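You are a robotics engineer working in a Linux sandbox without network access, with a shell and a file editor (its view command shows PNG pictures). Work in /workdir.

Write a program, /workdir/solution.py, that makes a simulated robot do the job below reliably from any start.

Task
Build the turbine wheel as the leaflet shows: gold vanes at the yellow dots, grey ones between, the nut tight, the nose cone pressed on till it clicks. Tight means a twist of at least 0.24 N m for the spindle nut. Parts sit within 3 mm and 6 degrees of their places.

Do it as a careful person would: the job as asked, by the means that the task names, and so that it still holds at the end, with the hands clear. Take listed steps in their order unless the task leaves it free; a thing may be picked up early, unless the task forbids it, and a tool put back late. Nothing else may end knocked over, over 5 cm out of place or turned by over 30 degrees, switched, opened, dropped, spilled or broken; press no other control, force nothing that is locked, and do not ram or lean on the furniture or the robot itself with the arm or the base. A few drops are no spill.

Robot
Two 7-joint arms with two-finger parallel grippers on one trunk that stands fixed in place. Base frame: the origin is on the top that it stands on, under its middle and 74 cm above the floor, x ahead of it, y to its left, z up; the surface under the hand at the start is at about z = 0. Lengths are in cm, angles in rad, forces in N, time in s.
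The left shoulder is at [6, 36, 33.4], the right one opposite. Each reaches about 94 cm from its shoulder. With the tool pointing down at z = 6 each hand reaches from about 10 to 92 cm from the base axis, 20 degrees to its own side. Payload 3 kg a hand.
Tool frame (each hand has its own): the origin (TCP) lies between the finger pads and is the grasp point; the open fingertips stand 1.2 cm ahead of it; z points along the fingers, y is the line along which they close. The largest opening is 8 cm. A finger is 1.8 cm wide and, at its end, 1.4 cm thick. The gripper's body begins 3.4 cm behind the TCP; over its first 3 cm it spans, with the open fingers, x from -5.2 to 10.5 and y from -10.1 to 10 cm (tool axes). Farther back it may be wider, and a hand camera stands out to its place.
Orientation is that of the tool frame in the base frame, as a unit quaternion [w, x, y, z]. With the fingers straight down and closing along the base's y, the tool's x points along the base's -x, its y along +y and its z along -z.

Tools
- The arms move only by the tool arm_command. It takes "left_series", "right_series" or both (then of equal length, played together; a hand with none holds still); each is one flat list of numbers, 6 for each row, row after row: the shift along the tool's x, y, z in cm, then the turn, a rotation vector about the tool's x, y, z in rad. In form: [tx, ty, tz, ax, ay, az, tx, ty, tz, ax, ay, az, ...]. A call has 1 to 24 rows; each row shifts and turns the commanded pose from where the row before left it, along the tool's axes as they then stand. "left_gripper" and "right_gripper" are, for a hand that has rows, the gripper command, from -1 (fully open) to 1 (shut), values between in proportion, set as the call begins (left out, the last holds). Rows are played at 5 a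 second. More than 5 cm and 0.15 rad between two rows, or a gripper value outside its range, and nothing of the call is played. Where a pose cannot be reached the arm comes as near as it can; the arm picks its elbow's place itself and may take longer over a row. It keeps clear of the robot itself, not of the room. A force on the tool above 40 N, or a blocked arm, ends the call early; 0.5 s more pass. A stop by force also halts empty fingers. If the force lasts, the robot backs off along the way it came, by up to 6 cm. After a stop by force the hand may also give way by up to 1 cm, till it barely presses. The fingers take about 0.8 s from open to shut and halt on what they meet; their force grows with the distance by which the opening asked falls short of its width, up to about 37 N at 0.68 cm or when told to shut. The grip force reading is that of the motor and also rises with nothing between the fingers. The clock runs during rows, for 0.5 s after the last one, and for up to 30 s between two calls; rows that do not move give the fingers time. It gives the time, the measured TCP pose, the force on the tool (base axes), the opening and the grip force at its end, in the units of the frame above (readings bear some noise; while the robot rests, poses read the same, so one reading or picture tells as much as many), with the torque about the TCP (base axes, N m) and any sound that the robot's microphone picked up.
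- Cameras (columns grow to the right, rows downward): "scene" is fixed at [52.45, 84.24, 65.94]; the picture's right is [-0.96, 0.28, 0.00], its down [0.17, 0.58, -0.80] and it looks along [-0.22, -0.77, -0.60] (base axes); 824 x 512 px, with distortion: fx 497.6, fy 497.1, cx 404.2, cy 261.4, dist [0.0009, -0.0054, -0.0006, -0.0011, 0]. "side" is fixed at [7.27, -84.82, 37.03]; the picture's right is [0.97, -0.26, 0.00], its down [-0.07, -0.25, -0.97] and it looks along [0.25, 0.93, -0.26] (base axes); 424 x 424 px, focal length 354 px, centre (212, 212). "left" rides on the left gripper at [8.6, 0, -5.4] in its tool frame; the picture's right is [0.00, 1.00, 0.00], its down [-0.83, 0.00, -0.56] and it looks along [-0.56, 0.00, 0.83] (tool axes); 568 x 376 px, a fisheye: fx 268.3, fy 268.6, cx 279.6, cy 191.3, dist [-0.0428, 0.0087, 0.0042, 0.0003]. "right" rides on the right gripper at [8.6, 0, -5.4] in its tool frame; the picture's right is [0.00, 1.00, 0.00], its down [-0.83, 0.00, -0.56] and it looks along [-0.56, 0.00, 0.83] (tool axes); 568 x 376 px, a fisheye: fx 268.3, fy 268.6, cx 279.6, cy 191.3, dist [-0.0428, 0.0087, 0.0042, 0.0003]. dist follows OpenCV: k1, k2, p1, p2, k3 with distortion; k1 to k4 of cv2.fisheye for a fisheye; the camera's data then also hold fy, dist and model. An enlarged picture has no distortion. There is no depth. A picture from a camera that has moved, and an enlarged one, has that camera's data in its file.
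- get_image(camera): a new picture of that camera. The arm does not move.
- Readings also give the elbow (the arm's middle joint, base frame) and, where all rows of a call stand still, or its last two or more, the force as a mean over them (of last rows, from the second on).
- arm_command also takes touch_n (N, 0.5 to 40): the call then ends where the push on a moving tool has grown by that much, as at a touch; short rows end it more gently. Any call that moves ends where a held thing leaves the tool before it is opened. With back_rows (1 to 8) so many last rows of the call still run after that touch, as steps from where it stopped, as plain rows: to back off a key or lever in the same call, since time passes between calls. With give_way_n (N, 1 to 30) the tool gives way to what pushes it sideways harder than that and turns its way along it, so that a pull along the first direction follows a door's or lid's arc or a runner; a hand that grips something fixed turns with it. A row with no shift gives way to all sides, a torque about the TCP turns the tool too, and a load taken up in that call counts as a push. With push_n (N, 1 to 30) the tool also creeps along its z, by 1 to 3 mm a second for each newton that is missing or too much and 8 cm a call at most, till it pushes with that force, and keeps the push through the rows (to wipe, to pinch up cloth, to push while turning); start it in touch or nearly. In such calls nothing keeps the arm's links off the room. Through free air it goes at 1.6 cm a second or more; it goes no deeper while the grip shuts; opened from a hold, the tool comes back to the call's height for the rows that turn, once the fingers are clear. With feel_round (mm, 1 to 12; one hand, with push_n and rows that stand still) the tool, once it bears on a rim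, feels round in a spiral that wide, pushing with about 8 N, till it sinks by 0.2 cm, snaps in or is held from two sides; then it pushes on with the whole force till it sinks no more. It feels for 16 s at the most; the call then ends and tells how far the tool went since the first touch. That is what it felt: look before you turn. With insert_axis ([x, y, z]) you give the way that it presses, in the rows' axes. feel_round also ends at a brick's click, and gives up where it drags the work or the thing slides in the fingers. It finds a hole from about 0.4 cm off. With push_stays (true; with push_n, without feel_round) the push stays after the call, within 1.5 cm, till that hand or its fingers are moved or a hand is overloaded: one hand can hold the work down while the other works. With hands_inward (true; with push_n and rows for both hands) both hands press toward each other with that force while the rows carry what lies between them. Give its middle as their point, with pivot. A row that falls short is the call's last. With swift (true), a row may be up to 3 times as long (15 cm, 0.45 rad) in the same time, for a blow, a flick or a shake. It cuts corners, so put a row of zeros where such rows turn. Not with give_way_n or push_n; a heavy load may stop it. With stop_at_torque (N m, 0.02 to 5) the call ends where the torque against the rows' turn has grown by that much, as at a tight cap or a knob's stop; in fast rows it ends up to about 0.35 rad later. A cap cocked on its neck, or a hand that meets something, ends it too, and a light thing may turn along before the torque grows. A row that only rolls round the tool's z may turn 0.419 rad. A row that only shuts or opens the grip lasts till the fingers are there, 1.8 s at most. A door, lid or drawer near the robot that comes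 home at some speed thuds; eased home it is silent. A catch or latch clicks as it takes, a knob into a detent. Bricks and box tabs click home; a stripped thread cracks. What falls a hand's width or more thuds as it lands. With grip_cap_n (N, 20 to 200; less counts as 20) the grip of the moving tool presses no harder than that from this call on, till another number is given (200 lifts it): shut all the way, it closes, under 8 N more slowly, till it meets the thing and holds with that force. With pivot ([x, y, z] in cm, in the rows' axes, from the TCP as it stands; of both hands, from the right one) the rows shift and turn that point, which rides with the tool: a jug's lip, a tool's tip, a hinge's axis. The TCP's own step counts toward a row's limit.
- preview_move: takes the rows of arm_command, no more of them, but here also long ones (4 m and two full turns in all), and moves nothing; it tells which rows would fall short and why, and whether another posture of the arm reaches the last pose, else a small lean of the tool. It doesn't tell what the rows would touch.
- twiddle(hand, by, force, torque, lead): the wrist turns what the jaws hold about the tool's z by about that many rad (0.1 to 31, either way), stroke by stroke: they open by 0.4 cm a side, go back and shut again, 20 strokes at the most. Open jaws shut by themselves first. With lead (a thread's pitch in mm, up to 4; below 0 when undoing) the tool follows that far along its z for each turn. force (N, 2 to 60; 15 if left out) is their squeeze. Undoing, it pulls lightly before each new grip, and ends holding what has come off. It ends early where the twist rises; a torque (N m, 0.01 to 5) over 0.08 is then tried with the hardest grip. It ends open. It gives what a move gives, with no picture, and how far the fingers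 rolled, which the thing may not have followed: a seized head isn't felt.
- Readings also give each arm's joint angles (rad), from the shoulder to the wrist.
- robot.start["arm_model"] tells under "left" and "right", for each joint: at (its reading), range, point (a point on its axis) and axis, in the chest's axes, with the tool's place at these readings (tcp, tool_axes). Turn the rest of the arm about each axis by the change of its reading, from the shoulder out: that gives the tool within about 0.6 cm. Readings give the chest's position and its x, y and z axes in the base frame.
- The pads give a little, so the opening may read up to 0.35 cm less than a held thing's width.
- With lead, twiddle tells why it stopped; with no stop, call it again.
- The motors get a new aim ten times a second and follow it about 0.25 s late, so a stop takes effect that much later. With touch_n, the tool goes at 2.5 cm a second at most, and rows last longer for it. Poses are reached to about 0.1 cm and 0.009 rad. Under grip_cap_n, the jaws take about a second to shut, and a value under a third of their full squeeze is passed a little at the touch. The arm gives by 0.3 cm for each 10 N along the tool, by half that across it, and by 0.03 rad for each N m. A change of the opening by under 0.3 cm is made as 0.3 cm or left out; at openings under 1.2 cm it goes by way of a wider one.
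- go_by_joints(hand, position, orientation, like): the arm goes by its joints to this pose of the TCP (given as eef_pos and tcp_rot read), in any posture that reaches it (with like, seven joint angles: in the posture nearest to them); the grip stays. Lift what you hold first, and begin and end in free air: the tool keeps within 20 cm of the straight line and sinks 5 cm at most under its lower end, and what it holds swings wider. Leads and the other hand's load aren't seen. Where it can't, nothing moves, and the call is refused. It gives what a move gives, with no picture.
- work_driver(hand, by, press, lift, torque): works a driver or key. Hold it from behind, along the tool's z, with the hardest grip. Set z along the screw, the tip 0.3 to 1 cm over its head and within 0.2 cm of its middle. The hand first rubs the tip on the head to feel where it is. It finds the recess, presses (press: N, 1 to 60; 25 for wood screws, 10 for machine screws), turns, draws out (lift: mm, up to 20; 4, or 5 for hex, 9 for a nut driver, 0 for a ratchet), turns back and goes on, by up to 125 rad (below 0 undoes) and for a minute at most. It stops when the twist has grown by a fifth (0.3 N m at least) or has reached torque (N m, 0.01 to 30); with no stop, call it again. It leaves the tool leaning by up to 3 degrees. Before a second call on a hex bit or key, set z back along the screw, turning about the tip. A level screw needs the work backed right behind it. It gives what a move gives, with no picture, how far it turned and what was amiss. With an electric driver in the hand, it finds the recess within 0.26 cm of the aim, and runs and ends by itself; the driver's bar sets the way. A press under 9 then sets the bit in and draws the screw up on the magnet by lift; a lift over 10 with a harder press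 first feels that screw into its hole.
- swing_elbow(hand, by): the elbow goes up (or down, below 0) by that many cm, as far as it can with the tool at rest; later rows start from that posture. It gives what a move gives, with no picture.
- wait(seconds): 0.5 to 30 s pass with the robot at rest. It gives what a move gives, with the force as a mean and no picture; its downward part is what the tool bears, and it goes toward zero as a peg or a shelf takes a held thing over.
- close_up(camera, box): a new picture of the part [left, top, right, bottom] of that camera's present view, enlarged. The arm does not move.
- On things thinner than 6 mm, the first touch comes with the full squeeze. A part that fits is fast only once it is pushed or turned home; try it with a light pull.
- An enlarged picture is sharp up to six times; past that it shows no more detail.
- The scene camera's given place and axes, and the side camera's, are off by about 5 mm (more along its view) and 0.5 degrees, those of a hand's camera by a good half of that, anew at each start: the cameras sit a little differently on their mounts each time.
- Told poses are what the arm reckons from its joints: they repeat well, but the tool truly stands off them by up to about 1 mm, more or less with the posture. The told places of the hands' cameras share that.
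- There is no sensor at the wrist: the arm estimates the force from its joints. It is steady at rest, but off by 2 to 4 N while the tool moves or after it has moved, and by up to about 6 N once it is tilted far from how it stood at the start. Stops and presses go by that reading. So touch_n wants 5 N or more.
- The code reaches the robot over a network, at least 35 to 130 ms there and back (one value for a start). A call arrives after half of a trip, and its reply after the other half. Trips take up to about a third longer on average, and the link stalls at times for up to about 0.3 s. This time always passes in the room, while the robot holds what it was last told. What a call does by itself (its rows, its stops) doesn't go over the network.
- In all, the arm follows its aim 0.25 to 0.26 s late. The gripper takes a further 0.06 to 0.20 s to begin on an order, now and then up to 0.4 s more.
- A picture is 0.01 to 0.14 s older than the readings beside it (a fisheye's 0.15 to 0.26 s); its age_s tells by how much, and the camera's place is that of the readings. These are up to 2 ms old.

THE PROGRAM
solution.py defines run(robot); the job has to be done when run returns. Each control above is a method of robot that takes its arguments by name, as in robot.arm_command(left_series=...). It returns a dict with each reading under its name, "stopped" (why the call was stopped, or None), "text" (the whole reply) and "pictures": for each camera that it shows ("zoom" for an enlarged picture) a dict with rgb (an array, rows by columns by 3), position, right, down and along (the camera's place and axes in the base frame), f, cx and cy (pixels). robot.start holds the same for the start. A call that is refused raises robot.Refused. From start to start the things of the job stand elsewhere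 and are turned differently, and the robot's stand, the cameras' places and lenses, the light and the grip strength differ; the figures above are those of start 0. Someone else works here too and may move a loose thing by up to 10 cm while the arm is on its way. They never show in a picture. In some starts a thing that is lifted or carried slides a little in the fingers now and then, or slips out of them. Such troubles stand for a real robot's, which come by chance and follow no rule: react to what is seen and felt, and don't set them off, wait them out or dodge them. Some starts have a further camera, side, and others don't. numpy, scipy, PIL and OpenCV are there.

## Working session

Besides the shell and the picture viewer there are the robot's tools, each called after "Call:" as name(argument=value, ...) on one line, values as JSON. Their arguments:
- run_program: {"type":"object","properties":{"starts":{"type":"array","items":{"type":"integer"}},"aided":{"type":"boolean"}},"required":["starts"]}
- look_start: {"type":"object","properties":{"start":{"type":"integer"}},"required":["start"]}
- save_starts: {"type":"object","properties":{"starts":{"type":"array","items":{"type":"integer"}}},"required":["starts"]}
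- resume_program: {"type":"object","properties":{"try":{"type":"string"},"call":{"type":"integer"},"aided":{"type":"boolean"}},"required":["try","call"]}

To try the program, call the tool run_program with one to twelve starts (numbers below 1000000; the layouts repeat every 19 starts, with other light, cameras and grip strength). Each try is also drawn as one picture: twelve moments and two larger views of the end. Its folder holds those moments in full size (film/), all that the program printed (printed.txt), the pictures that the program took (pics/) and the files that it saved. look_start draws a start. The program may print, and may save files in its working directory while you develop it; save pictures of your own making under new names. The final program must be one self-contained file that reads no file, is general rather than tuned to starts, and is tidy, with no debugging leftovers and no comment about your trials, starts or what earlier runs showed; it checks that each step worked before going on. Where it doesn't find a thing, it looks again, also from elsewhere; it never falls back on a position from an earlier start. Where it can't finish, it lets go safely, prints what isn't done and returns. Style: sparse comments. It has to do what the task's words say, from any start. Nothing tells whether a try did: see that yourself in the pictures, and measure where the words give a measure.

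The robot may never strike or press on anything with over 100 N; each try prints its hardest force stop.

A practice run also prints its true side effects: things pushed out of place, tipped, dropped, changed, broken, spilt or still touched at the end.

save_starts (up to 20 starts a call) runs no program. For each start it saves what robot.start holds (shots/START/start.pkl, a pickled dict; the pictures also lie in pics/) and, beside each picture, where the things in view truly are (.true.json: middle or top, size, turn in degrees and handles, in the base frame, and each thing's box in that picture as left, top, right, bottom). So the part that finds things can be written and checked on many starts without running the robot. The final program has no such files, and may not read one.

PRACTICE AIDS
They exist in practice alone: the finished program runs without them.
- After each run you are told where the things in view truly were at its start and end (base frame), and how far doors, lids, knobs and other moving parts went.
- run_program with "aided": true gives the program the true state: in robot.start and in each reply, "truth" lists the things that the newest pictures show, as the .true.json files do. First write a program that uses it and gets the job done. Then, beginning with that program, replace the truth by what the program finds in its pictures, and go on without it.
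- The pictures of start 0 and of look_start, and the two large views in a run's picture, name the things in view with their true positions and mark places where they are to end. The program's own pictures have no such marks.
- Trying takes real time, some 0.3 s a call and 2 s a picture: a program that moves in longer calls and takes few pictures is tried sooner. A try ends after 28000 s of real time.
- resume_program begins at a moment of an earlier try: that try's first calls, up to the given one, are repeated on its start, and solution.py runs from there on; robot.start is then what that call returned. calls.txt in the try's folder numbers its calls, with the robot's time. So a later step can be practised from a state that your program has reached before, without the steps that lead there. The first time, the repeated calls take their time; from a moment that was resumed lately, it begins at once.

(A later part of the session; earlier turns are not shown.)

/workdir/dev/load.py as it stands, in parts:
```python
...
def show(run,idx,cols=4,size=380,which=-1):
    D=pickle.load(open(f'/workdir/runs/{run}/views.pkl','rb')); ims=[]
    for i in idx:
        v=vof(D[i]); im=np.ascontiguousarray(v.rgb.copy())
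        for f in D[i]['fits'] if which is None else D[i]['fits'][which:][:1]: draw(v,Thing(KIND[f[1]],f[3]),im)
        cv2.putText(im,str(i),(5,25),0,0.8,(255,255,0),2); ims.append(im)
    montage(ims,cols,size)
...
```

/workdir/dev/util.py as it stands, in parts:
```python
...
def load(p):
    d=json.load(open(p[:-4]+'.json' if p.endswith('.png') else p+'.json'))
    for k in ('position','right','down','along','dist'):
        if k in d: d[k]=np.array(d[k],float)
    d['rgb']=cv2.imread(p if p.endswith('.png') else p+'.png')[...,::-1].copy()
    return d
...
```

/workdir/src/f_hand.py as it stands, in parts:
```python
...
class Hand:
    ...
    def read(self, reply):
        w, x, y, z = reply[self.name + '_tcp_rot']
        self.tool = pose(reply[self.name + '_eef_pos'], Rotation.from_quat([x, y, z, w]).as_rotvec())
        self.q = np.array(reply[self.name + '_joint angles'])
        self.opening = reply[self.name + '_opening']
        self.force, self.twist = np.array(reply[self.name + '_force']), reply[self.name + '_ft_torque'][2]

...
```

```bash
cd /workdir && cat src/f_hand.py; cat dev/trace.py; cat dev/drop.py; cat dev/rep.py; ls runs | tail -30
```

```text
class Setback(Exception):
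    """A step did not work; it can be tried again."""


Reach = namedtuple('Reach', 'cost hand posture park goal')
ROLLS = np.arange(-3.6, 2.06, 0.025)
PARKS = [np.array([turn - out, -0.4, -turn, 2.25, -0.35 * np.sin(turn), 1.0, -0.8])
         for out in (1.25, 1.7) for turn in (0.0, 0.5, -0.5, 1.0, -1.0, 1.5)]
WIDE, FINE, ROOMY = 1.5, 0.25, 4.0


class Hand:
    """One arm with its gripper and camera."""

    def __init__(self, name, robot):
        self.name, self.robot = name, robot
        self.arm = Arm(name, robot.start)
        self.room = self.other = self.load = self.grip = self.mat_tint = None
        self.mount = MOUNT
        self.park, self.last, self.failed, self.heard = None, None, [], ''
        self.random = np.random.default_rng(0)
        self.read(robot.start)
        self.aim, self.settled = self.tool, True

    def read(self, reply):
        w, x, y, z = reply[self.name + '_tcp_rot']
        self.tool = pose(reply[self.name + '_eef_pos'], Rotation.from_quat([x, y, z, w]).as_rotvec())
        self.q = np.array(reply[self.name + '_joint angles'])
        self.opening = reply[self.name + '_opening']
        self.force, self.twist = np.array(reply[self.name + '_force']), reply[self.name + '_ft_torque'][2]

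    def call(self, control, **arguments):
        reply = getattr(self.robot, control)(**arguments)
        self.read(reply)
        self.settled = control == 'wait'
        self.heard += str(reply.get('heard') or '')
        return reply

    def rows(self, goal, step, turn=0.13):
        shift, rotation = goal[:3, 3] - self.aim[:3, 3], turn_of(inv(self.aim) @ goal)
        n = int(np.clip(np.ceil(max(norm(shift) / step, norm(rotation) / turn) - 1e-6), 1, 24))
        rows = [np.r_[(self.aim @ pose(turn=rotation * i / n))[:3, :3].T @ shift, rotation] / n for i in range(n)]
        return {self.name + '_series': np.ravel(rows).tolist()}

    def can_slide(self, goal):
        return 'every row is in reach' in self.robot.preview_move(**self.rows(goal, 2))['text']

    def slide(self, goal, step=3.0, turn=0.13, **options):
        """A straight move. Rows count from the commanded pose, which is kept in aim."""
        start = self.aim
        reply = self.call('arm_command', **self.rows(goal, step, turn), **options)
        self.aim = goal
        if "on the row's line" in (reply['stopped'] or ''):
            line = goal[:3, 3] - start[:3, 3]
            s = np.clip((self.tool[:3, 3] - start[:3, 3]) @ line / max(line @ line, 1e-9), 0, 1)
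            self.aim = pose(start[:3, 3] + s * line, turn_of(start @ pose(turn=s * turn_of(inv(start) @ goal))))
        elif reply['stopped']:
            self.aim = self.tool
        return reply

    def steer(self, goal, **options):
        if not self.can_slide(goal):
            raise Setback(f'the {self.name} arm cannot go on from this posture')
        return self.slide(goal, **options)

    def jaws(self, width):
        """Opens to this width; 0 grips with the full force."""
        reply = self.call('arm_command', **{self.name + '_series': [0] * 6, self.name + '_gripper': 1 - min(width, 8) / 4})
        if reply['stopped']:
            self.aim = self.tool
        return reply

    def look(self, point, radius):
        """An enlarged picture of the ball of this radius round a point."""
        if not self.settled:
            self.call('wait', seconds=0.5)
        x, y, z = apply(inv(self.tool @ self.mount), point)
        centre = FISHEYE_CENTRE + FISHEYE_F * np.arctan2(np.hypot(x, y), z) * np.array([x, y]) / max(np.hypot(x, y), 1e-6)
        half = np.clip(FISHEYE_F * np.arctan2(radius, norm([x, y, z])), 48, 140)
        centre = np.clip(centre, half, np.array([568, 376]) - half)
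        box = np.r_[centre - half, centre + half].round().astype(int).tolist()
        return View(self.robot.close_up(camera=self.name, box=box)['pictures']['zoom'], self)

    def other_balls(self, park):
        return self.other.arm.balls(park) + [0, 0, 0, 2]

    def reach(self, path, boxes, scenery, hover_boxes=None):
        """The best posture at the first pose of a straight path, and a place for the other arm; or None."""
        path, room = np.array(path), self.room
        high = self.arm.postures(path[0], ROLLS)
        low = self.arm.postures(path[-1], ROLLS) if len(path) > 1 else high
        body_gap = box_gap(path, boxes, room.body, ROOMY)
        if not len(high) or not len(low) or body_gap < 0 or room.hand_gap(path, boxes, scenery) < FINE:
            return None
        if room.hand_gap(path[0], boxes if hover_boxes is None else hover_boxes, scenery) < WIDE:
            return None
        jump = cdist(high, low, 'chebyshev')
        pairs = np.stack([high, low[jump.argmin(1)]], 1)
        cost = self.arm.strain(pairs).mean(1) + 0.5 * jump.min(1) + 0.05 * np.abs(high - self.q).sum(1)
        usable = (jump.min(1) < 0.8) & (self.arm.slack(pairs).min(1) > 0.06)
        pairs, cost = pairs[usable], cost[usable] + 0.25 * (ROOMY - body_gap)
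        link_gap = room.link_gap(self.arm, pairs).min(1) if len(pairs) else np.zeros(0)
        if not (link_gap > 0).any():
            return None
        cost = np.where(link_gap > 0, cost + 0.2 * np.maximum(ROOMY - link_gap, 0), np.inf)
        failures = [(np.exp(-(offset(f.goal, path[-1])[:3] ** 2).sum() / 16 - norm(f.goal[:3, 2] - path[-1, :3, 2]) ** 2 / 0.05), f)
                    for f in self.failed]
        cost += sum(like * (0.4 + 1.5 * (np.abs(pairs[:, 0] - f.posture).max(1) < 0.3)) for like, f in failures)
        links, best = self.arm.balls(pairs)[:, :, :13], None
        for park in sorted(PARKS, key=lambda p: p is not self.other.park):
            others = self.other_balls(park)
            gap = np.minimum(ball_gap(links, others).min(1), box_gap(path, boxes, others, 8))
            total = np.where(gap > 0.5, cost, np.inf) + 0.2 * (park is not self.other.park) + 0.2 * np.maximum(8 - gap, 0)
            total += sum(0.15 * like for like, f in failures if f.park is park)
            if total.min() < (best.cost if best else np.inf):
                best = Reach(total.min(), self, pairs[total.argmin(), 0], park, path[-1])
            if best and best.cost <= cost.min() + 0.2:
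                break
        return best

    def vantage(self, point, distance, pitches, yaws):
        """The best posture from which the camera has a free view of a point."""
        boxes, scenery, found = hand_boxes(8, self.load), self.room.scenery(), []
        for pitch, yaw in product(pitches, yaws):
            T = downward(yaw, pitch)
            eye = point - distance * apply(T, SIGHT)
            T[:3, 3] = eye - apply(T, MOUNT[:3, 3])
            if not in_the_way(eye, point, np.vstack([self.room.body - [0, 0, 0, 1.5], self.room.leaflet])):
                found.append(self.reach([T], boxes, scenery))
        return min(filter(None, found), key=lambda r: r.cost, default=None)

    def route(self, goal, barred):
        """Postures that lead to the goal by straight lines in joint space, clear of everything."""
        room, arm = self.room, self.arm
        boxes, scenery, others = hand_boxes(self.opening, self.load), room.scenery(), self.other_balls(self.other.q)
        nodes = [self.q, goal]

        @cache
        def gaps(i, j):
            a, b = nodes[i], nodes[j]
            q = np.linspace(a, b, 2 + int(np.abs(b - a) @ [25, 25, 25, 25, 15, 15, 5]))
            T = arm.tool(q)
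            return np.array([room.link_gap(arm, q).min(), ball_gap(arm.balls(q)[:, :13], others).min(),
                             box_gap(T, boxes, np.vstack([room.body, others]), ROOMY), room.hand_gap(T, boxes, scenery) - WIDE])

        def clear(i, j, margin):
            need = np.min([[margin, margin, margin, 0]] + [gaps(k, k) for k in (i, j) if k < 2], 0) - 0.1
            return (gaps(i, j) > need).all() and not any(np.allclose([nodes[i], nodes[j]], edge, atol=0.02) for edge in barred)

        for stage, margin in enumerate((3, 3, 3, 2, 1, 0, 0, 0, 0, 0)):
            weights = cdist(nodes, nodes, 'chebyshev') + 0.3 * cdist(nodes, nodes, 'cityblock') + 0.3
            while (before := shortest_path(weights, indices=0, return_predecessors=True)[1])[1] >= 0:
                chain = [1]
                while chain[0]:
                    chain.insert(0, before[chain[0]])
                blocked = next((edge for edge in zip(chain, chain[1:]) if not clear(*edge, margin)), None)
                if not blocked:
                    return [nodes[i] for i in chain[1:]]
                weights[blocked] = np.inf
            for s, height in product((0, 0.5, 1), (room.floor + 21, room.floor + 31)):
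                q = self.q + s * (goal - self.q) + self.random.normal(0, 0.1 * stage, 7)
                T = pose([*self.random.normal(0, 2 * stage, 2), 0]) @ arm.tool(q)
                T[2, 3] = max(T[2, 3], height)
                options = arm.postures(T, ROLLS)
                options = options[arm.slack(options) > 0.1]
                if len(options):
                    nodes.append(options[norm(options - q).argmin()])
        raise Setback(f'no free way for the {self.name} arm')

    def hop(self, q):
        """Goes along a straight line in joint space: by halves if it is long or refused, the last bit by a slide."""
        tcp = self.arm.tool(np.linspace(self.q, q, 9))[:, :3, 3]
        if norm(tcp - np.linspace(tcp[0], tcp[-1], 9)).max() > 14 or tcp[:, 2].min() < tcp[[0, -1], 2].min() - 3.5:
            self.hop((self.q + q) / 2)
        T = self.arm.tool(q)
        x, y, z, w = Rotation.from_matrix(T[:3, :3]).as_quat()
        try:
            reply = self.call('go_by_joints', hand=self.name, position=T[:3, 3].tolist(),
                              orientation=[w, x, y, z], like=q.tolist())
            self.aim = self.tool if reply['stopped'] else T
        except self.robot.Refused:
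            if norm(offset(self.tool, T) * np.repeat([1, 16], 3)) > 10:
                self.hop((self.q + q) / 2)
                return self.hop(q)
            if not self.can_slide(T):
                raise
            reply = self.slide(T)
        if reply['stopped']:
            raise Setback(reply['stopped'])

    def travel(self, goal):
        self.park, barred = None, []
        for _ in range(3):
            for q in self.route(goal, barred):
                try:
                    self.hop(q)
                except self.robot.Refused:
                    barred.append([self.q, q])
                    break
            else:
                return
        raise Setback(f'the robot finds no way for the {self.name} arm')

    def go_park(self, park):
        if park is not self.park:
            self.travel(park)
            self.park = park

    def go(self, reach):
        self.last, self.other.last = reach, None
        self.other.go_park(reach.park)
        self.travel(reach.posture)

    def note_failure(self):
        """Makes the last way taken, and ways like it, less attractive."""
        self.failed += [self.last] if self.last else []
        self.last = None


import pickle,time,traceback
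np.set_printoptions(precision=3,suppress=True,linewidth=200,legacy="1.25")
LOG=open('trace.txt','w'); VIEWS=[]; DEPTH=[0]
def log(*a): print(*a,file=LOG,flush=True)
def _wrap(cls,name,after=None,before=None):
    f=getattr(cls,name)
    def g(self,*a,**k):
        if before: before(self,*a,**k)
        r=f(self,*a,**k)
        if after: after(self,r,*a,**k)
        return r
    setattr(cls,name,g)
NC=[0]
def _call(h,r,control,**a):
    extra={k:v for k,v in a.items() if 'series' not in k and k not in('like','orientation','position','hand')}
    log(f"  t={r['time']:.0f} {h.name[0]} {control[:7]} {extra} -> {h.tool[:3,3]} F{h.force} M{h.twist} o={h.opening} g={r[h.name+'_finger_force']}",'STOP '+r['stopped'] if r['stopped'] else '','HEARD '+str(r.get('heard')) if r.get('heard') else '')
_wrap(Hand,'call',_call)
_hc=Hand.call; NOW=[0]; HOPS=[]
def _hc2(h,control,**a):
    q0=h.q.copy()
    try:
        r=_hc(h,control,**a); NOW[0]=r['time']
        if control=='go_by_joints': HOPS.append((h.name,q0,np.array(a['like']),h.other.q.copy(),h.q.copy(),h.opening))
        return r
    except h.robot.Refused as e:
        if control=='go_by_joints': HOPS.append((h.name,q0,np.array(a['like']),h.other.q.copy(),None,h.opening))
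        log('  REFUSED',h.name,control,e,'q',h.q,'to',np.array(a.get('like',0)),np.array(a.get('position',0))); raise
Hand.call=_hc2
import io,zlib
def _consts(robot): return [robot,STAND,*ORDER,*PARKS]+[g for k in ORDER for g in k.grips]
def _dump(job):
    ids={id(c):i for i,c in enumerate(_consts(job.hands[0].robot))}; cl={Job:'Job',Hand:'Hand',Arm:'Arm',Room:'Room',Thing:'Thing',Grip:'Grip',Reach:'Reach'}
    class P(pickle.Pickler):
        def persistent_id(s,o): return cl.get(o) if isinstance(o,type) else ids.get(id(o))
    b=io.BytesIO(); P(b).dump(job); return zlib.compress(b.getvalue())
def _undump(data,robot):
    class U(pickle.Unpickler):
        def persistent_load(s,i): return globals()[i] if isinstance(i,str) else _consts(robot)[i]
    return U(io.BytesIO(zlib.decompress(data))).load()
STATES={}
def _save(job,*a):
    job.hands[0].robot.wait(seconds=0.5) if 0 else None
    STATES[NOW[0]]=_dump(job); log('## state',NOW[0])
_wrap(Job,'make_room',None,_save)
def _look(h,v,point,radius):
    v.n=len(VIEWS); v.rec=dict(hand=h.name,jpg=cv2.imencode('.png',v.rgb)[1],f=v.f,centre=v.centre,tool=v.tool,aim=h.aim,opening=v.opening,mount=h.mount,tint=h.mat_tint,fits=[],
        load=h.load and (h.load.kind.name,h.load.place.copy()),built=[(t.kind.name,t.place.copy()) for t in h.room.built])
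    VIEWS.append(v.rec); log(f' view {v.n} f={v.f:.0f} tool-aim',offset(h.aim,v.tool))
_wrap(Hand,'look',_look)
_NAMES={id(k.shape):k.name for k in (STAND,)+ORDER}
def _in(*a,**k): DEPTH[0]+=1
def _fit(what):
    def g(v,r,shape,guess,*a,**k):
        DEPTH[0]-=1
        if DEPTH[0]==0:
            v.rec['fits'].append((what,_NAMES[id(shape)],guess.copy(),r.place.copy(),r.score)); log(f'   {what} {_NAMES[id(shape)]} score {r.score:.2f} off',offset(guess,r.place))
    return g
_wrap(View,'fit',_fit('fit'),_in); _wrap(View,'locate',_fit('locate'),_in)
_detect=detect
def detect(view,kinds,upset=()):
    DEPTH[0]+=1; r=_detect(view,kinds,upset); DEPTH[0]-=1
    log('   detect',view.n,[(t.kind.name,*t.middle[:2].round(1).tolist())+(() if t.upright else ('FALLEN',)) for t in r]); return r
def _cs(h,goal):
    t=h.robot.preview_move(**h.rows(goal,2))['text']
    if 'every row is in reach' not in t: log('  PREVIEW',h.name,'q',h.q,'goal',goal[:3,3],t[:400])
    return 'every row is in reach' in t
Hand.can_slide=_cs
_wrap(Hand,'go',None,lambda h,r: log(f'  go {h.name} cost {r.cost:.2f} q',r.posture,'park',[i for i,p in enumerate(PARKS) if p is r.park]))
for _n in ('take','fit_in','set_aside','make_room','calibrate','inspect','screw_nut','press_cone','fetch','withdraw','seat_view','unseat'):
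    if hasattr(Job,_n): _wrap(Job,_n,None,lambda s,*a,_n=_n,**k: log('==',_n,[getattr(x,'name',None) or (x.thing.kind.name,x.reach.hand.name,x.thing.middle[:2],round(lean_of(x.path[-1]),2),round(x.grip.width,2)) for x in a if hasattr(x,'name') or hasattr(x,'thing')],'cpu',round(time.process_time())))
_wrap(Bench,'survey',lambda s,r: log('stand',s.room.built[0].place[:2,3],np.degrees(yaw_of(s.room.built[0].place)),[offset(MOUNT,h.mount) for h in s.hands]))
_si=Setback.__init__
def _sb(self,*a): log('!! SETBACK',*a); _si(self,*a)
Setback.__init__=_sb
_run=run
def run(robot):
    try: _run(robot)
    except Exception: print(traceback.format_exc()[-1500:]); log(traceback.format_exc())
    finally: pickle.dump(VIEWS,open('views.pkl','wb')); pickle.dump(STATES,open('states.pkl','wb')); pickle.dump(HOPS,open('hops.pkl','wb'))
_sa=Job.seen_astray
def _sa2(job,*a):
    DEPTH[0]+=1; r=_sa(job,*a); DEPTH[0]-=1; log('## ASTRAY',[(t.middle,round(tilt_of(t.place),2),round(yaw_of(t.place),2)) for t in r]); return r
Job.seen_astray=_sa2

# practice only: lets parts fall near their seats
_RNG=np.random.default_rng(int(time.time()*1000)%100000); _DROPPED={}
_lu=Job.line_up
def _drop(job,hand,put):
    kind=hand.load.kind; n=_DROPPED.get(kind.name,0)
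    if kind not in (SLEEVE,DISC) and n<(2 if kind.shape is VANE else 1) and _RNG.random()<(0.35 if kind.shape is VANE else 0.5):
        _DROPPED[kind.name]=n+1
        d=_RNG.choice([0.3,1.0,3.0] if kind.shape is VANE else [0,0.2,0.5]); a=_RNG.uniform(0,2*PI); h=_RNG.uniform(0,1+d)
        hand.slide(pose((d*np.cos(a),d*np.sin(a),h))@hand.aim)
        hand.jaws(hand.grip.width+0.6); hand.call('wait',seconds=1); hand.jaws(0)
        hand.look(job.hosts[STAND].middle,16)
        log('## DROPPED',kind.name,'d',d,'h',round(h,1),'view',len(VIEWS)-1)
        job.check_load(hand)
    return _lu(job,hand,put)
Job.line_up=_drop
# rep.py RUNPREFIX: short report of traced runs
import glob,re,sys
for d in sorted(glob.glob(f'/workdir/runs/{sys.argv[1]}_*')):
    L=open(d+'/trace.txt').read().splitlines(); t=0; ev=[]; tw=[]; mode=''; last=None; cpu=0
    for l in L:
        m=re.match(r'\s+t=(\d+)',l)
        if m: t=int(m[1])
        if l.startswith('=='):
            mode=l.split()[1]; cpu=l.split()[-1]
        if 'SETBACK' in l: ev.append(f'{t}:{l[11:70]}')
        elif 'DROPPED' in l or 'ASTRAY' in l: ev.append(f'{t}:{l}')
        elif 'REFUSED' in l: ev.append('R')
        elif 'STOP' in l and 'changed by as much' not in l and 'rose to' not in l: ev.append(f'{t}:{mode} STOP {l.split("STOP")[1][1:40]}')
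        if 'HEARD' in l and 'thud' not in l: ev.append(f'{t}:{mode} HEARD{l.split("HEARD")[1][:25]} {re.search(r"F\[.*?\]",l)[0]}')
        if mode=='screw_nut' and m:
            M=float(re.search(r' M([-\d.]+)',l)[1])
            if 'gripper' in l and "': 1.0" not in l and last is not None: tw.append(round(last-M,2))
            last=M
    print(d.split('/')[-1],f't={t} cpu={cpu} shifts={sum(l.startswith("== set_aside") for l in L)} refused={ev.count("R")} twists',tw[1:])
    for e in ev:
        if e!='R': print('    ',e)
033_start30
033_start32
033_start33
033_start34
034_start27
035_start20
035_start21
035_start22
035_start23
035_start24
035_start25
035_start26
035_start28
035_start29
035_start31
035_start32
035_start33
036_start31
037_start25
037_start28
037_start35
037_start36
037_start37
037_start38
038_start35
038_start36
038_start37
038_start38
038_start41
038_start42
```

```bash
cd /workdir && python3 dev/rep.py 038 | cut -c1-170 | head -150
```

```text
038_start35 t=2748 cpu=590 shifts=6 refused=0 twists []
     249:the gold vane needs another grip
     362:## DROPPED gold vane d 3.0 h 0.7 view 37
     362:the gold vane slipped out of the fingers
     370:## ASTRAY [(array([28.156, -7.666,  0.883]), 0.01, 1.99)]
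     370:the gold vane is not in its seat
     467:## DROPPED gold vane d 0.3 h 0.4 view 45
     467:the gold vane slipped out of the fingers
     492:## ASTRAY []
     492:the gold vane is not in its seat
     784:a gold vane is nowhere to be seen
     910:a gold vane is nowhere to be seen
     1045:a gold vane is nowhere to be seen
     1183:a gold vane is nowhere to be seen
     1309:a gold vane is nowhere to be seen
     1438:a gold vane is nowhere to be seen
     1567:a gold vane is nowhere to be seen
     1696:a gold vane is nowhere to be seen
     1828:a gold vane is nowhere to be seen
     1954:a gold vane is nowhere to be seen
     2086:a gold vane is nowhere to be seen
     2219:a gold vane is nowhere to be seen
     2347:a gold vane is nowhere to be seen
     2476:a gold vane is nowhere to be seen
     2606:a gold vane is nowhere to be seen
     2741:a gold vane is nowhere to be seen
038_start36 t=3911 cpu=1254 shifts=49 refused=0 twists []
     234:fit_in STOP stopped (left hand): the held thing lef
     234:stopped (left hand): the held thing left the tool; the comm
     234:the disc slipped out of the fingers
     246:## ASTRAY []
     246:the disc is not in its seat
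     315:## DROPPED gold vane d 1.0 h 1.5 view 31
     315:the gold vane slipped out of the fingers
     323:## ASTRAY []
     323:the gold vane is not in its seat
     364:set_aside STOP stopped (right hand): the held thing le
     364:stopped (right hand): the held thing left the tool; the com
     364:the gold vane slipped out of the fingers
     420:## DROPPED gold vane d 0.3 h 1.0 view 41
     420:the gold vane slipped out of the fingers
     426:## ASTRAY []
     426:the gold vane is not in its seat
     462:the gold vane needs another grip
     511:the gold vane needs another grip
     523:take STOP stopped in row 5 (left hand): the held 
     523:the gold vane slipped out of the fingers
     535:the gold vane needs another grip
     588:the gold vane was missed by the fingers
     892:take STOP stopped in row 6 (left hand): the held 
     892:the grey vane slipped out of the fingers
     932:## ASTRAY [(array([41.066,  5.833,  7.731]), 0.3, 1.02)]
     932:the grey vane is not in its seat
     1420:take STOP stopped in row 6 (left hand): the held 
     1420:the gold vane slipped out of the fingers
     3150:fit_in STOP stopped (left hand): the held thing lef
     3150:stopped (left hand): the held thing left the tool; the comm
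     3150:the gold vane slipped out of the fingers
     3157:## ASTRAY []
     3157:the gold vane is not in its seat
038_start37 t=2723 cpu=583 shifts=5 refused=0 twists []
     143:the gold vane is not where it was
     307:## DROPPED gold vane d 0.3 h 0.1 view 29
     307:the gold vane slipped out of the fingers
     313:## ASTRAY []
     313:the gold vane is not in its seat
     388:## DROPPED gold vane d 0.3 h 1.2 view 38
     388:the gold vane slipped out of the fingers
     398:## ASTRAY []
     398:the gold vane is not in its seat
     713:a gold vane is nowhere to be seen
     847:a gold vane is nowhere to be seen
     981:a gold vane is nowhere to be seen
     1117:a gold vane is nowhere to be seen
     1251:a gold vane is nowhere to be seen
     1382:a gold vane is nowhere to be seen
     1513:a gold vane is nowhere to be seen
     1641:a gold vane is nowhere to be seen
     1777:a gold vane is nowhere to be seen
     1905:a gold vane is nowhere to be seen
     2037:a gold vane is nowhere to be seen
     2181:a gold vane is nowhere to be seen
     2313:a gold vane is nowhere to be seen
     2448:a gold vane is nowhere to be seen
     2580:a gold vane is nowhere to be seen
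     2716:a gold vane is nowhere to be seen
038_start38 t=2877 cpu=587 shifts=6 refused=0 twists []
     164:the gold vane was missed by the fingers
     337:## DROPPED gold vane d 0.3 h 1.1 view 31
     337:the gold vane slipped out of the fingers
     345:## ASTRAY []
     345:the gold vane is not in its seat
     381:the gold vane needs another grip
     397:take STOP stopped in row 4 (right hand): the held
     397:the gold vane slipped out of the fingers
     568:## DROPPED gold vane d 3.0 h 1.9 view 51
     568:the gold vane slipped out of the fingers
     576:## ASTRAY [(array([38.658, -9.476,  0.944]), 0.02, -1.57)]
     576:the gold vane is not in its seat
     807:a gold vane is nowhere to be seen
     971:a gold vane is nowhere to be seen
     1108:a gold vane is nowhere to be seen
     1255:a gold vane is nowhere to be seen
     1387:a gold vane is nowhere to be seen
     1520:a gold vane is nowhere to be seen
     1652:a gold vane is nowhere to be seen
     1788:a gold vane is nowhere to be seen
     1919:a gold vane is nowhere to be seen
     2050:a gold vane is nowhere to be seen
     2193:a gold vane is nowhere to be seen
     2331:a gold vane is nowhere to be seen
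     2471:a gold vane is nowhere to be seen
     2601:a gold vane is nowhere to be seen
     2734:a gold vane is nowhere to be seen
     2870:a gold vane is nowhere to be seen
038_start41 t=2582 cpu=553 shifts=4 refused=0 twists []
     288:## DROPPED gold vane d 0.3 h 0.7 view 28
     288:the gold vane slipped out of the fingers
     294:## ASTRAY []
     294:the gold vane is not in its seat
     609:a gold vane is nowhere to be seen
     743:a gold vane is nowhere to be seen
     876:a gold vane is nowhere to be seen
     1011:a gold vane is nowhere to be seen
     1142:a gold vane is nowhere to be seen
     1274:a gold vane is nowhere to be seen
     1402:a gold vane is nowhere to be seen
     1533:a gold vane is nowhere to be seen
     1664:a gold vane is nowhere to be seen
     1791:a gold vane is nowhere to be seen
     1923:a gold vane is nowhere to be seen
     2062:a gold vane is nowhere to be seen
     2191:a gold vane is nowhere to be seen
     2317:a gold vane is nowhere to be seen
     2444:a gold vane is nowhere to be seen
     2575:a gold vane is nowhere to be seen
038_start42 t=4126 cpu=1298 shifts=49 refused=1 twists []
     115:the gold vane was missed by the fingers
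     383:## DROPPED gold vane d 0.3 h 1.0 view 36
     383:the gold vane slipped out of the fingers
     389:## ASTRAY []
     389:the gold vane is not in its seat
     422:the gold vane needs another grip
     478:## DROPPED gold vane d 0.3 h 0.5 view 45
     478:the gold vane slipped out of the fingers
     484:## ASTRAY [(array([44.011,  6.215,  7.953]), 0.41, -0.54)]
     484:the gold vane is not in its seat
     525:the gold vane needs another grip
```

```bash
cd /workdir && for s in 36 42; do echo "--- $s"; grep -E '^(==|!!|##)' runs/038_start$s/trace.txt | grep -v '## state' | grep -v '== make_room' | cut -c1-110 | awk '{print NR": "$0}' | sed -n '45,110p'; done
```

```text
--- 36
45: == fit_in ['right'] cpu 56
46: ## DROPPED gold vane d 0.3 h 1.0 view 41
47: !! SETBACK the gold vane slipped out of the fingers
48: == inspect [] cpu 56
49: == seat_view ['gold vane'] cpu 56
50: == seat_view ['gold vane'] cpu 56
51: ## ASTRAY []
52: !! SETBACK the gold vane is not in its seat
53: == take [('gold vane', 'right', array([51.786, -0.494]), 0.3, 5.53)] cpu 79
54: !! SETBACK the gold vane needs another grip
55: == take [('gold vane', 'left', array([51.768, -0.467]), 0.3, 5.55)] cpu 82
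56: == set_aside ['left'] cpu 82
57: == take [('gold vane', 'left', array([47.87 , 17.918]), 0.0, 5.56)] cpu 88
58: !! SETBACK the gold vane needs another grip
59: == take [('gold vane', 'left', array([47.916, 18.005]), 0.3, 5.55)] cpu 89
60: !! SETBACK the gold vane slipped out of the fingers
61: == take [('gold vane', 'left', array([48.032, 18.135]), 0.3, 5.56)] cpu 93
62: !! SETBACK the gold vane needs another grip
63: == take [('gold vane', 'right', array([48.093, 18.215]), 0.3, 5.56)] cpu 94
64: == set_aside ['right'] cpu 94
65: == fetch ['gold vane'] cpu 97
66: == take [('gold vane', 'right', array([48.009, 18.165]), 0.0, 2.6)] cpu 98
67: !! SETBACK the gold vane was missed by the fingers
68: == take [('gold vane', 'right', array([41.463, 17.261]), 0.3, 2.6)] cpu 102
69: == set_aside ['right'] cpu 102
70: == take [('cover plate', 'right', array([ 48.917, -10.581]), 0.0, 4.8)] cpu 108
71: == set_aside ['right'] cpu 109
72: == fetch ['gold vane'] cpu 115
73: == take [('gold vane', 'right', array([48.146, 17.942]), 0.0, 2.6)] cpu 115
74: == fit_in ['right'] cpu 116
75: == inspect [] cpu 116
76: == fetch ['gold vane'] cpu 116
77: == take [('gold vane', 'right', array([31.5  , 25.194]), 0.0, 2.6)] cpu 117
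78: == fit_in ['right'] cpu 117
79: == inspect [] cpu 117
80: == fetch ['gold vane'] cpu 117
81: == take [('gold vane', 'left', array([ 20.347, -13.871]), 0.0, 2.6)] cpu 118
82: == fit_in ['left'] cpu 118
83: == inspect [] cpu 118
84: == fetch ['gold vane'] cpu 118
85: == take [('gold vane', 'left', array([ 33.878, -16.709]), 0.0, 2.6)] cpu 119
86: == fit_in ['left'] cpu 119
87: == inspect [] cpu 119
88: == fetch ['gold vane'] cpu 119
89: == take [('gold vane', 'left', array([37.448, 25.487]), 0.0, 2.6)] cpu 119
90: == fit_in ['left'] cpu 120
91: == inspect [] cpu 120
92: == fetch ['gold vane'] cpu 120
93: == take [('gold vane', 'left', array([ 16.113, -23.853]), 0.3, 2.3)] cpu 121
94: == set_aside ['left'] cpu 121
95: == fetch ['gold vane'] cpu 123
96: == take [('gold vane', 'left', array([44.062, 21.863]), 0.0, 2.6)] cpu 123
97: == fit_in ['left'] cpu 123
98: == inspect [] cpu 123
99: == fetch ['grey vane'] cpu 123
100: == take [('grey vane', 'left', array([63.969, 29.89 ]), 0.0, 2.6)] cpu 124
101: !! SETBACK the grey vane slipped out of the fingers
102: == fetch ['grey vane'] cpu 125
103: == take [('grey vane', 'left', array([47.97 , 37.937]), 0.0, 2.6)] cpu 125
104: == fit_in ['left'] cpu 125
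105: == inspect [] cpu 126
106: == seat_view ['grey vane'] cpu 126
107: == seat_view ['grey vane'] cpu 126
108: ## ASTRAY [(array([41.066,  5.833,  7.731]), 0.3, 1.02)]
109: !! SETBACK the grey vane is not in its seat
110: == take [('grey vane', 'left', array([41.066,  5.833]), 0.29, 2.5)] cpu 146
--- 42
45: == seat_view ['gold vane'] cpu 66
46: ## ASTRAY [(array([44.011,  6.215,  7.953]), 0.41, -0.54)]
47: !! SETBACK the gold vane is not in its seat
48: == take [('gold vane', 'left', array([44.011,  6.215]), 0.11, 2.3)] cpu 89
49: !! SETBACK the gold vane needs another grip
50: == unseat [] cpu 105
51: == take [('gold vane', 'left', array([43.477, 13.498]), 0.09, 2.6)] cpu 107
52: == set_aside ['left'] cpu 107
53: == unseat [] cpu 121
54: == unseat [] cpu 121
55: == fetch ['gold vane'] cpu 121
56: == take [('gold vane', 'left', array([51.877, -6.062]), 0.0, 2.6)] cpu 122
57: == fit_in ['left'] cpu 122
58: == inspect [] cpu 123
59: == unseat [] cpu 135
60: == take [('gold vane', 'left', array([43.477, 13.498]), 0.09, 2.6)] cpu 136
61: == set_aside ['left'] cpu 136
62: == unseat [] cpu 150
63: == unseat [] cpu 150
64: == fetch ['gold vane'] cpu 150
65: == take [('gold vane', 'left', array([51.918, -6.078]), 0.0, 2.6)] cpu 150
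66: == fit_in ['left'] cpu 151
67: == inspect [] cpu 151
68: == unseat [] cpu 161
69: == take [('gold vane', 'left', array([43.477, 13.498]), 0.09, 2.6)] cpu 162
70: == set_aside ['left'] cpu 162
71: == unseat [] cpu 173
72: == unseat [] cpu 173
73: == fetch ['gold vane'] cpu 173
74: == take [('gold vane', 'left', array([51.83 , -5.995]), 0.0, 2.6)] cpu 174
75: == fit_in ['left'] cpu 174
76: == inspect [] cpu 175
77: == unseat [] cpu 185
78: == take [('gold vane', 'left', array([43.477, 13.498]), 0.09, 2.6)] cpu 186
79: == set_aside ['left'] cpu 186
80: == unseat [] cpu 198
81: == unseat [] cpu 198
82: == fetch ['gold vane'] cpu 198
83: == take [('gold vane', 'left', array([51.938, -6.049]), 0.0, 2.6)] cpu 198
84: == fit_in ['left'] cpu 198
85: == inspect [] cpu 199
86: == unseat [] cpu 209
87: == take [('gold vane', 'left', array([43.477, 13.498]), 0.09, 2.6)] cpu 210
88: == set_aside ['left'] cpu 210
89: == unseat [] cpu 222
90: == unseat [] cpu 222
91: == fetch ['gold vane'] cpu 222
92: == take [('gold vane', 'left', array([23.91 , -2.092]), 0.0, 2.6)] cpu 223
93: == fit_in ['left'] cpu 223
94: == inspect [] cpu 223
95: == unseat [] cpu 233
96: == take [('gold vane', 'left', array([43.477, 13.498]), 0.09, 2.6)] cpu 234
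97: == set_aside ['left'] cpu 234
98: == unseat [] cpu 246
99: == unseat [] cpu 246
100: == fetch ['gold vane'] cpu 246
101: == take [('gold vane', 'left', array([51.932, -6.059]), 0.0, 2.6)] cpu 247
102: == fit_in ['left'] cpu 247
103: == inspect [] cpu 247
104: == unseat [] cpu 259
105: == take [('gold vane', 'left', array([43.477, 13.498]), 0.09, 2.6)] cpu 259
106: == set_aside ['left'] cpu 260
107: == unseat [] cpu 272
108: == unseat [] cpu 272
109: == fetch ['gold vane'] cpu 272
110: == take [('gold vane', 'left', array([23.945, -2.059]), 0.0, 2.6)] cpu 273
```

```bash
cd /workdir && grep -E '^(==|!!|##)' runs/038_start36/trace.txt | grep -v '## state' | grep -v '== make_room' | cut -c1-110 | awk '{print NR": "$0}' | sed -n '110,135p'; grep -n -A3 "ASTRAY \[(array(\[41.066" runs/038_start36/trace.txt | cut -c1-200; cat dev/load.py
```

```text
110: == take [('grey vane', 'left', array([41.066,  5.833]), 0.29, 2.5)] cpu 146
111: == set_aside ['left'] cpu 146
112: == unseat [] cpu 158
113: == take [('gold vane', 'left', array([43.523,  3.417]), 0.09, 2.6)] cpu 159
114: == set_aside ['left'] cpu 160
115: == unseat [] cpu 172
116: == take [('gold vane', 'left', array([37.514,  6.895]), 0.09, 2.6)] cpu 173
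117: == set_aside ['left'] cpu 174
118: == unseat [] cpu 186
119: == fetch ['gold vane'] cpu 186
120: == take [('gold vane', 'left', array([ 48.061, -17.943]), 0.0, 2.6)] cpu 186
121: == fit_in ['left'] cpu 186
122: == inspect [] cpu 186
123: == unseat [] cpu 197
124: == take [('gold vane', 'left', array([43.523,  3.417]), 0.09, 2.6)] cpu 198
125: == set_aside ['left'] cpu 198
126: == unseat [] cpu 212
127: == fetch ['gold vane'] cpu 212
128: == take [('gold vane', 'left', array([ 48.128, -17.974]), 0.0, 2.6)] cpu 212
129: == fit_in ['left'] cpu 213
130: == inspect [] cpu 213
131: == unseat [] cpu 225
132: == take [('gold vane', 'left', array([43.523,  3.417]), 0.09, 2.6)] cpu 226
133: == set_aside ['left'] cpu 229
134: == unseat [] cpu 243
135: == fetch ['gold vane'] cpu 243
926:## ASTRAY [(array([41.066,  5.833,  7.731]), 0.3, 1.02)]
927-!! SETBACK the grey vane is not in its seat
928-  go left cost 0.36 q [ 0.807  0.116 -0.021  1.759 -0.094  1.634 -0.25 ] park [2]
929-  t=952 l go_by_j {} -> [43.97  0.75 37.87] F[-0.3 -1.2 -1.9] M-0.16 o=8.0 g=0.0  
import glob,pickle,re,sys,time,json
for f in sorted(glob.glob('/workdir/src/*.py')): exec(compile(open(f).read(),f,'exec'))
np.set_printoptions(precision=3,suppress=True,linewidth=190)
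class FakeHand:
    def __init__(s,name): s.name=name; s.mount=MOUNT; s.mat_tint=None; s.load=None
def mkview(d,hand):
    hand.tool=hand.aim=d['tool']; hand.opening=d['opening']; R=d['tool'][:3,:3]@MOUNT[:3,:3]
    return View(dict(rgb=d['rgb'],f=d['f'],cx=d['centre'][0],cy=d['centre'][1],right=R[:,0],down=R[:,1],along=R[:,2]),hand)
def views_of(run):
    hands={n:FakeHand(n) for n in('left','right')}
    D=pickle.load(open(f'/workdir/runs/{run}/views.pkl','rb'))
    return [mkview(d,hands[d['hand']]) for d in D],hands,D
def montage(ims,cols,size,out='/tmp/m.png'):
    ims=[cv2.resize(i,(size,size),interpolation=cv2.INTER_AREA if size<i.shape[0] else cv2.INTER_CUBIC) for i in ims]
    ims+= [ims[0]*0]*(-len(ims)%cols)
    cv2.imwrite(out,np.vstack([np.hstack(ims[i:i+cols]) for i in range(0,len(ims),cols)])[...,::-1])
def draw(v,thing,im=None,screens=(),col=(255,0,0),sc=1):
    im=np.ascontiguousarray(v.rgb.copy()) if im is None else im
    P,_=v.exposed(thing.kind.shape,thing.place,screens)
    for u in v.project(apply(thing.place,P)):
        u=(u+0.5)*sc-0.5
        cv2.circle(im,(int(u[0]*16),int(u[1]*16)),14,col,-1,cv2.LINE_AA,4)
    return im
L=pickle.load(open('/workdir/dev/layouts.pkl','rb'))
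def truth(s):
    return json.load(open(f'/workdir/shots/{s%19}/pics/000_scene.true.json'))['things']
def vof(d):
    h=FakeHand(d['hand']); h.mount=d['mount']; h.mat_tint=d['tint']; return mkview(dict(d,rgb=cv2.imdecode(d['jpg'],1)),h)
KIND={k.name:k for k in (STAND,)+ORDER}
def show(run,idx,cols=4,size=380,which=-1):
    D=pickle.load(open(f'/workdir/runs/{run}/views.pkl','rb')); ims=[]
    for i in idx:
        v=vof(D[i]); im=np.ascontiguousarray(v.rgb.copy())
        for f in D[i]['fits'] if which is None else D[i]['fits'][which:][:1]: draw(v,Thing(KIND[f[1]],f[3]),im)
        cv2.putText(im,str(i),(5,25),0,0.8,(255,255,0),2); ims.append(im)
    montage(ims,cols,size)
def state(run,t):
    import io,zlib
    class Rob:
        class Refused(Exception): pass
    S=pickle.load(open(f'/workdir/runs/{run}/states.pkl','rb')); k=min(S,key=lambda x:abs(x-t))
    C=[Rob(),STAND,*ORDER,*PARKS]+[g for k in ORDER for g in k.grips]
    class U(pickle.Unpickler):
        def persistent_load(s,i): return globals()[i] if isinstance(i,str) else C[i]
    return U(io.BytesIO(zlib.decompress(S[k]))).load()
```

```bash
cd /workdir && grep -E '^(==|!!|##)' runs/038_start38/trace.txt | grep -v '## state' | grep -v '== make_room' | cut -c1-110 | awk '{print NR": "$0}' | sed -n '10,75p'
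```

```text
10: == fetch ['sleeve'] cpu 25
11: == take [('sleeve', 'left', array([45.737, 44.483]), 0.0, 3.8)] cpu 25
12: == fit_in ['left'] cpu 25
13: == inspect [] cpu 26
14: == fetch ['disc'] cpu 26
15: == take [('disc', 'left', array([47.84 , 18.714]), 0.0, 3.4)] cpu 26
16: == fit_in ['left'] cpu 26
17: == inspect [] cpu 26
18: == fetch ['gold vane'] cpu 27
19: == take [('gold vane', 'right', array([ 59.888, -29.884]), 0.0, 2.6)] cpu 27
20: == fit_in ['right'] cpu 27
21: == inspect [] cpu 28
22: == fetch ['gold vane'] cpu 28
23: == take [('gold vane', 'right', array([ 47.796, -37.914]), 0.0, 2.6)] cpu 28
24: == fit_in ['right'] cpu 29
25: ## DROPPED gold vane d 0.3 h 1.1 view 31
26: !! SETBACK the gold vane slipped out of the fingers
27: == inspect [] cpu 29
28: == seat_view ['gold vane'] cpu 29
29: == seat_view ['gold vane'] cpu 29
30: ## ASTRAY []
31: !! SETBACK the gold vane is not in its seat
32: == fetch ['gold vane'] cpu 48
33: == take [('gold vane', 'right', array([30.223, 15.812]), 0.0, 2.6)] cpu 48
34: !! SETBACK the gold vane needs another grip
35: == fetch ['gold vane'] cpu 49
36: == take [('gold vane', 'right', array([34.993, 28.474]), 0.0, 2.6)] cpu 49
37: !! SETBACK the gold vane slipped out of the fingers
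38: == fetch ['gold vane'] cpu 51
39: == take [('gold vane', 'right', array([34.905, 28.608]), 0.0, 2.6)] cpu 52
40: == fit_in ['right'] cpu 52
41: == inspect [] cpu 52
42: == fetch ['gold vane'] cpu 52
43: == take [('gold vane', 'left', array([ 17.989, -10.469]), 0.0, 2.6)] cpu 53
44: == fit_in ['left'] cpu 53
45: == inspect [] cpu 53
46: == fetch ['gold vane'] cpu 54
47: == take [('gold vane', 'left', array([ 30.467, -24.435]), 0.2, 2.6)] cpu 54
48: == fit_in ['left'] cpu 54
49: == inspect [] cpu 55
50: == fetch ['gold vane'] cpu 55
51: == take [('gold vane', 'right', array([30.046, 15.57 ]), 0.0, 5.5)] cpu 57
52: == set_aside ['right'] cpu 57
53: == fetch ['gold vane'] cpu 59
54: == take [('gold vane', 'right', array([47.941, 21.973]), 0.0, 2.6)] cpu 60
55: == fit_in ['right'] cpu 60
56: ## DROPPED gold vane d 3.0 h 1.9 view 51
57: !! SETBACK the gold vane slipped out of the fingers
58: == inspect [] cpu 60
59: == seat_view ['gold vane'] cpu 60
60: == seat_view ['gold vane'] cpu 60
61: ## ASTRAY [(array([38.658, -9.476,  0.944]), 0.02, -1.57)]
62: !! SETBACK the gold vane is not in its seat
63: == take [('gold vane', 'left', array([38.594, -9.586]), 0.3, 2.6)] cpu 86
64: == set_aside ['left'] cpu 86
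65: == fetch ['gold vane'] cpu 89
66: == take [('gold vane', 'left', array([48.004, 22.011]), 0.0, 2.6)] cpu 89
67: == fit_in ['left'] cpu 89
68: == inspect [] cpu 90
69: == fetch ['gold vane'] cpu 90
70: !! SETBACK a gold vane is nowhere to be seen
71: == take [('grey vane', 'left', array([25.849, -5.743]), 0.3, 2.6)] cpu 119
72: == set_aside ['left'] cpu 119
73: == fetch ['gold vane'] cpu 121
74: !! SETBACK a gold vane is nowhere to be seen
75: == fetch ['gold vane'] cpu 149
```

```bash
cd /workdir && grep -n -A28 "## DROPPED gold vane d 0.3 h 1.1" runs/038_start38/trace.txt | cut -c1-170; ls runs/038_start38; python3 -c "
exec(open('dev/load.py').read())
show('038_start38',[31,32,33,34],4,380,which=None)"
```

```text
315:## DROPPED gold vane d 0.3 h 1.1 view 31
316-!! SETBACK the gold vane slipped out of the fingers
317-== inspect [] cpu 29
318-== seat_view ['gold vane'] cpu 29
319-  go right cost 0.39 q [ 1.132 -0.142  0.044  2.588 -0.468  0.663  1.65 ] park [0]
320-  t=339 r go_by_j {} -> [25.58  4.16 21.75] F[ 0.   0.1 -0.6] M-0.01 o=0.0 g=19.6  
321-  t=340 r wait {'seconds': 0.5} -> [25.59  4.17 21.75] F[-0.1 -0.3 -0.6] M0.02 o=0.0 g=19.1  
322- view 32 f=564 tool-aim [ 0.014  0.035 -0.067 -0.004  0.004  0.003]
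323-   fit disc score 0.71 off [ 0.008  0.056  0.003 -0.002  0.002 -0.001]
324-   locate grey vane score 0.30 off [0.023 0.093 0.245 0.005 0.033 0.012]
325-== seat_view ['gold vane'] cpu 29
326-  go right cost 1.26 q [-0.49  -0.57   1.644  2.304  0.361  0.95   1.725] park [0]
327-  t=344 r go_by_j {} -> [27.52  7.89 21.69] F[-0.7  0.3  1.2] M0.15 o=0.0 g=19.5  
328-  t=345 r wait {'seconds': 0.5} -> [27.51  7.89 21.7 ] F[-0.7  0.4  1.2] M0.15 o=0.0 g=19.1  
329- view 33 f=564 tool-aim [ 0.016  0.041 -0.015 -0.004  0.001 -0.001]
330-   fit disc score 0.73 off [ 0.038  0.071 -0.014 -0.002  0.004 -0.   ]
331-   locate grey vane score 0.32 off [ 0.055 -0.016  0.305  0.008  0.023 -0.001]
332-## ASTRAY []
333-!! SETBACK the gold vane is not in its seat
334-  go right cost 0.42 q [ 0.734 -0.39   0.012  2.399  0.427  1.084  1.6  ] park [0]
335-  t=364 r go_by_j {} -> [34.47 -1.71 37.81] F[-0.1  2.1 -0.6] M0.12 o=0.0 g=20.0  
336-  t=365 r wait {'seconds': 0.5} -> [34.46 -1.67 37.81] F[-0.1  2.2 -0.6] M0.14 o=0.0 g=19.1  
337- view 34 f=467 tool-aim [ 0.026 -0.016 -0.005 -0.001  0.002 -0.004]
338-   detect 34 [('gold vane', 18.0, -10.4), ('grey vane', 25.8, -5.8), ('grey vane', 24.1, 18.2), ('gold vane', 35.0, 28.5), ('gold vane', 30.2, 15.8), ('grey vane', 11
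339-  go right cost 0.27 q [ 0.78  -0.419  0.024  2.429  0.431  1.064  1.65 ] park [0]
340-  t=368 r go_by_j {} -> [32.18 -0.53 37.81] F[0.3 0.5 0.1] M0.07 o=0.0 g=19.5  
341-  t=369 r wait {'seconds': 0.5} -> [32.2  -0.55 37.79] F[0.4 0.4 0.1] M0.08 o=0.0 g=19.5  
342- view 35 f=467 tool-aim [ 0.025  0.014  0.015 -0.001  0.002 -0.004]
343-   detect 35 [('gold vane', 18.0, -10.5), ('grey vane', 25.8, -5.8), ('gold vane', 35.0, 28.5), ('grey vane', 24.1, 18.2), ('gold vane', 30.2, 15.8), ('grey vane', 11
calls.txt
film
film.png
hops.pkl
pics
printed.txt
solution.py
states.pkl
trace.txt
views.pkl
```

View /tmp/m.png

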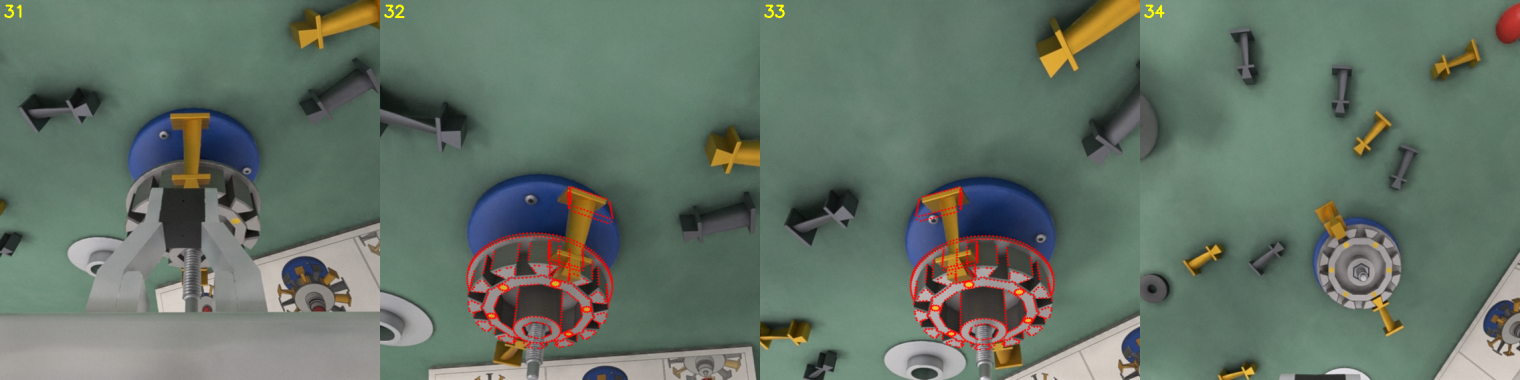

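```bash
cd /workdir && for f in runs/03[3-8]_*/trace.txt; do st=$(grep '^stand' $f | cut -c1-24); grep -h "held thing left" $f | grep '^  t=' | awk -v f="$f" -v st="$st" '{print substr(f,6,12), st, $0}' | cut -c1-130 | sed 's/{.*}//' ; done | awk '{print}' | cut -c1-100 | grep -v " t=[0-9]* . arm_com" | head -30
```

```text
033_start26/ stand [27.519  0.014] 11   t=595 r go_by_j  -> [41.53 28.23 11.  ] F[-0.9  0.6  0.4] M0
033_start33/ stand [ 37.509 -10.005]    t=540 l go_by_j  -> [52.79 -1.34 30.62] F[-0.3 -1.4  0.2] M-
035_start21/ stand [37.457 -4.979] -0   t=447 r go_by_j  -> [ 46.   -20.78  10.87] F[0.  0.7 0.3] M0
035_start23/ stand [37.493 10.007] 60   t=566 r go_by_j  -> [ 47.36 -11.48  14.58] F[-0.4  1.4  0.5]
035_start33/ stand [ 37.529 -10.019]    t=338 r go_by_j  -> [49.14  1.6  12.1 ] F[-0.8 -0.9  0.9] M-
038_start36/ stand [37.507 -0.048] 59   t=234 l go_by_j  -> [45.56 11.9  20.16] F[-0.3 -0.7 -0.1] M-
038_start36/ stand [37.507 -0.048] 59   t=364 r go_by_j  -> [22.13 15.03  9.24] F[-0.2  0.3  0.1] M0
038_start36/ stand [37.507 -0.048] 59   t=3150 l go_by_j  -> [ 49.3  -11.22  14.51] F[-1.8 -0.6 -0.7
```

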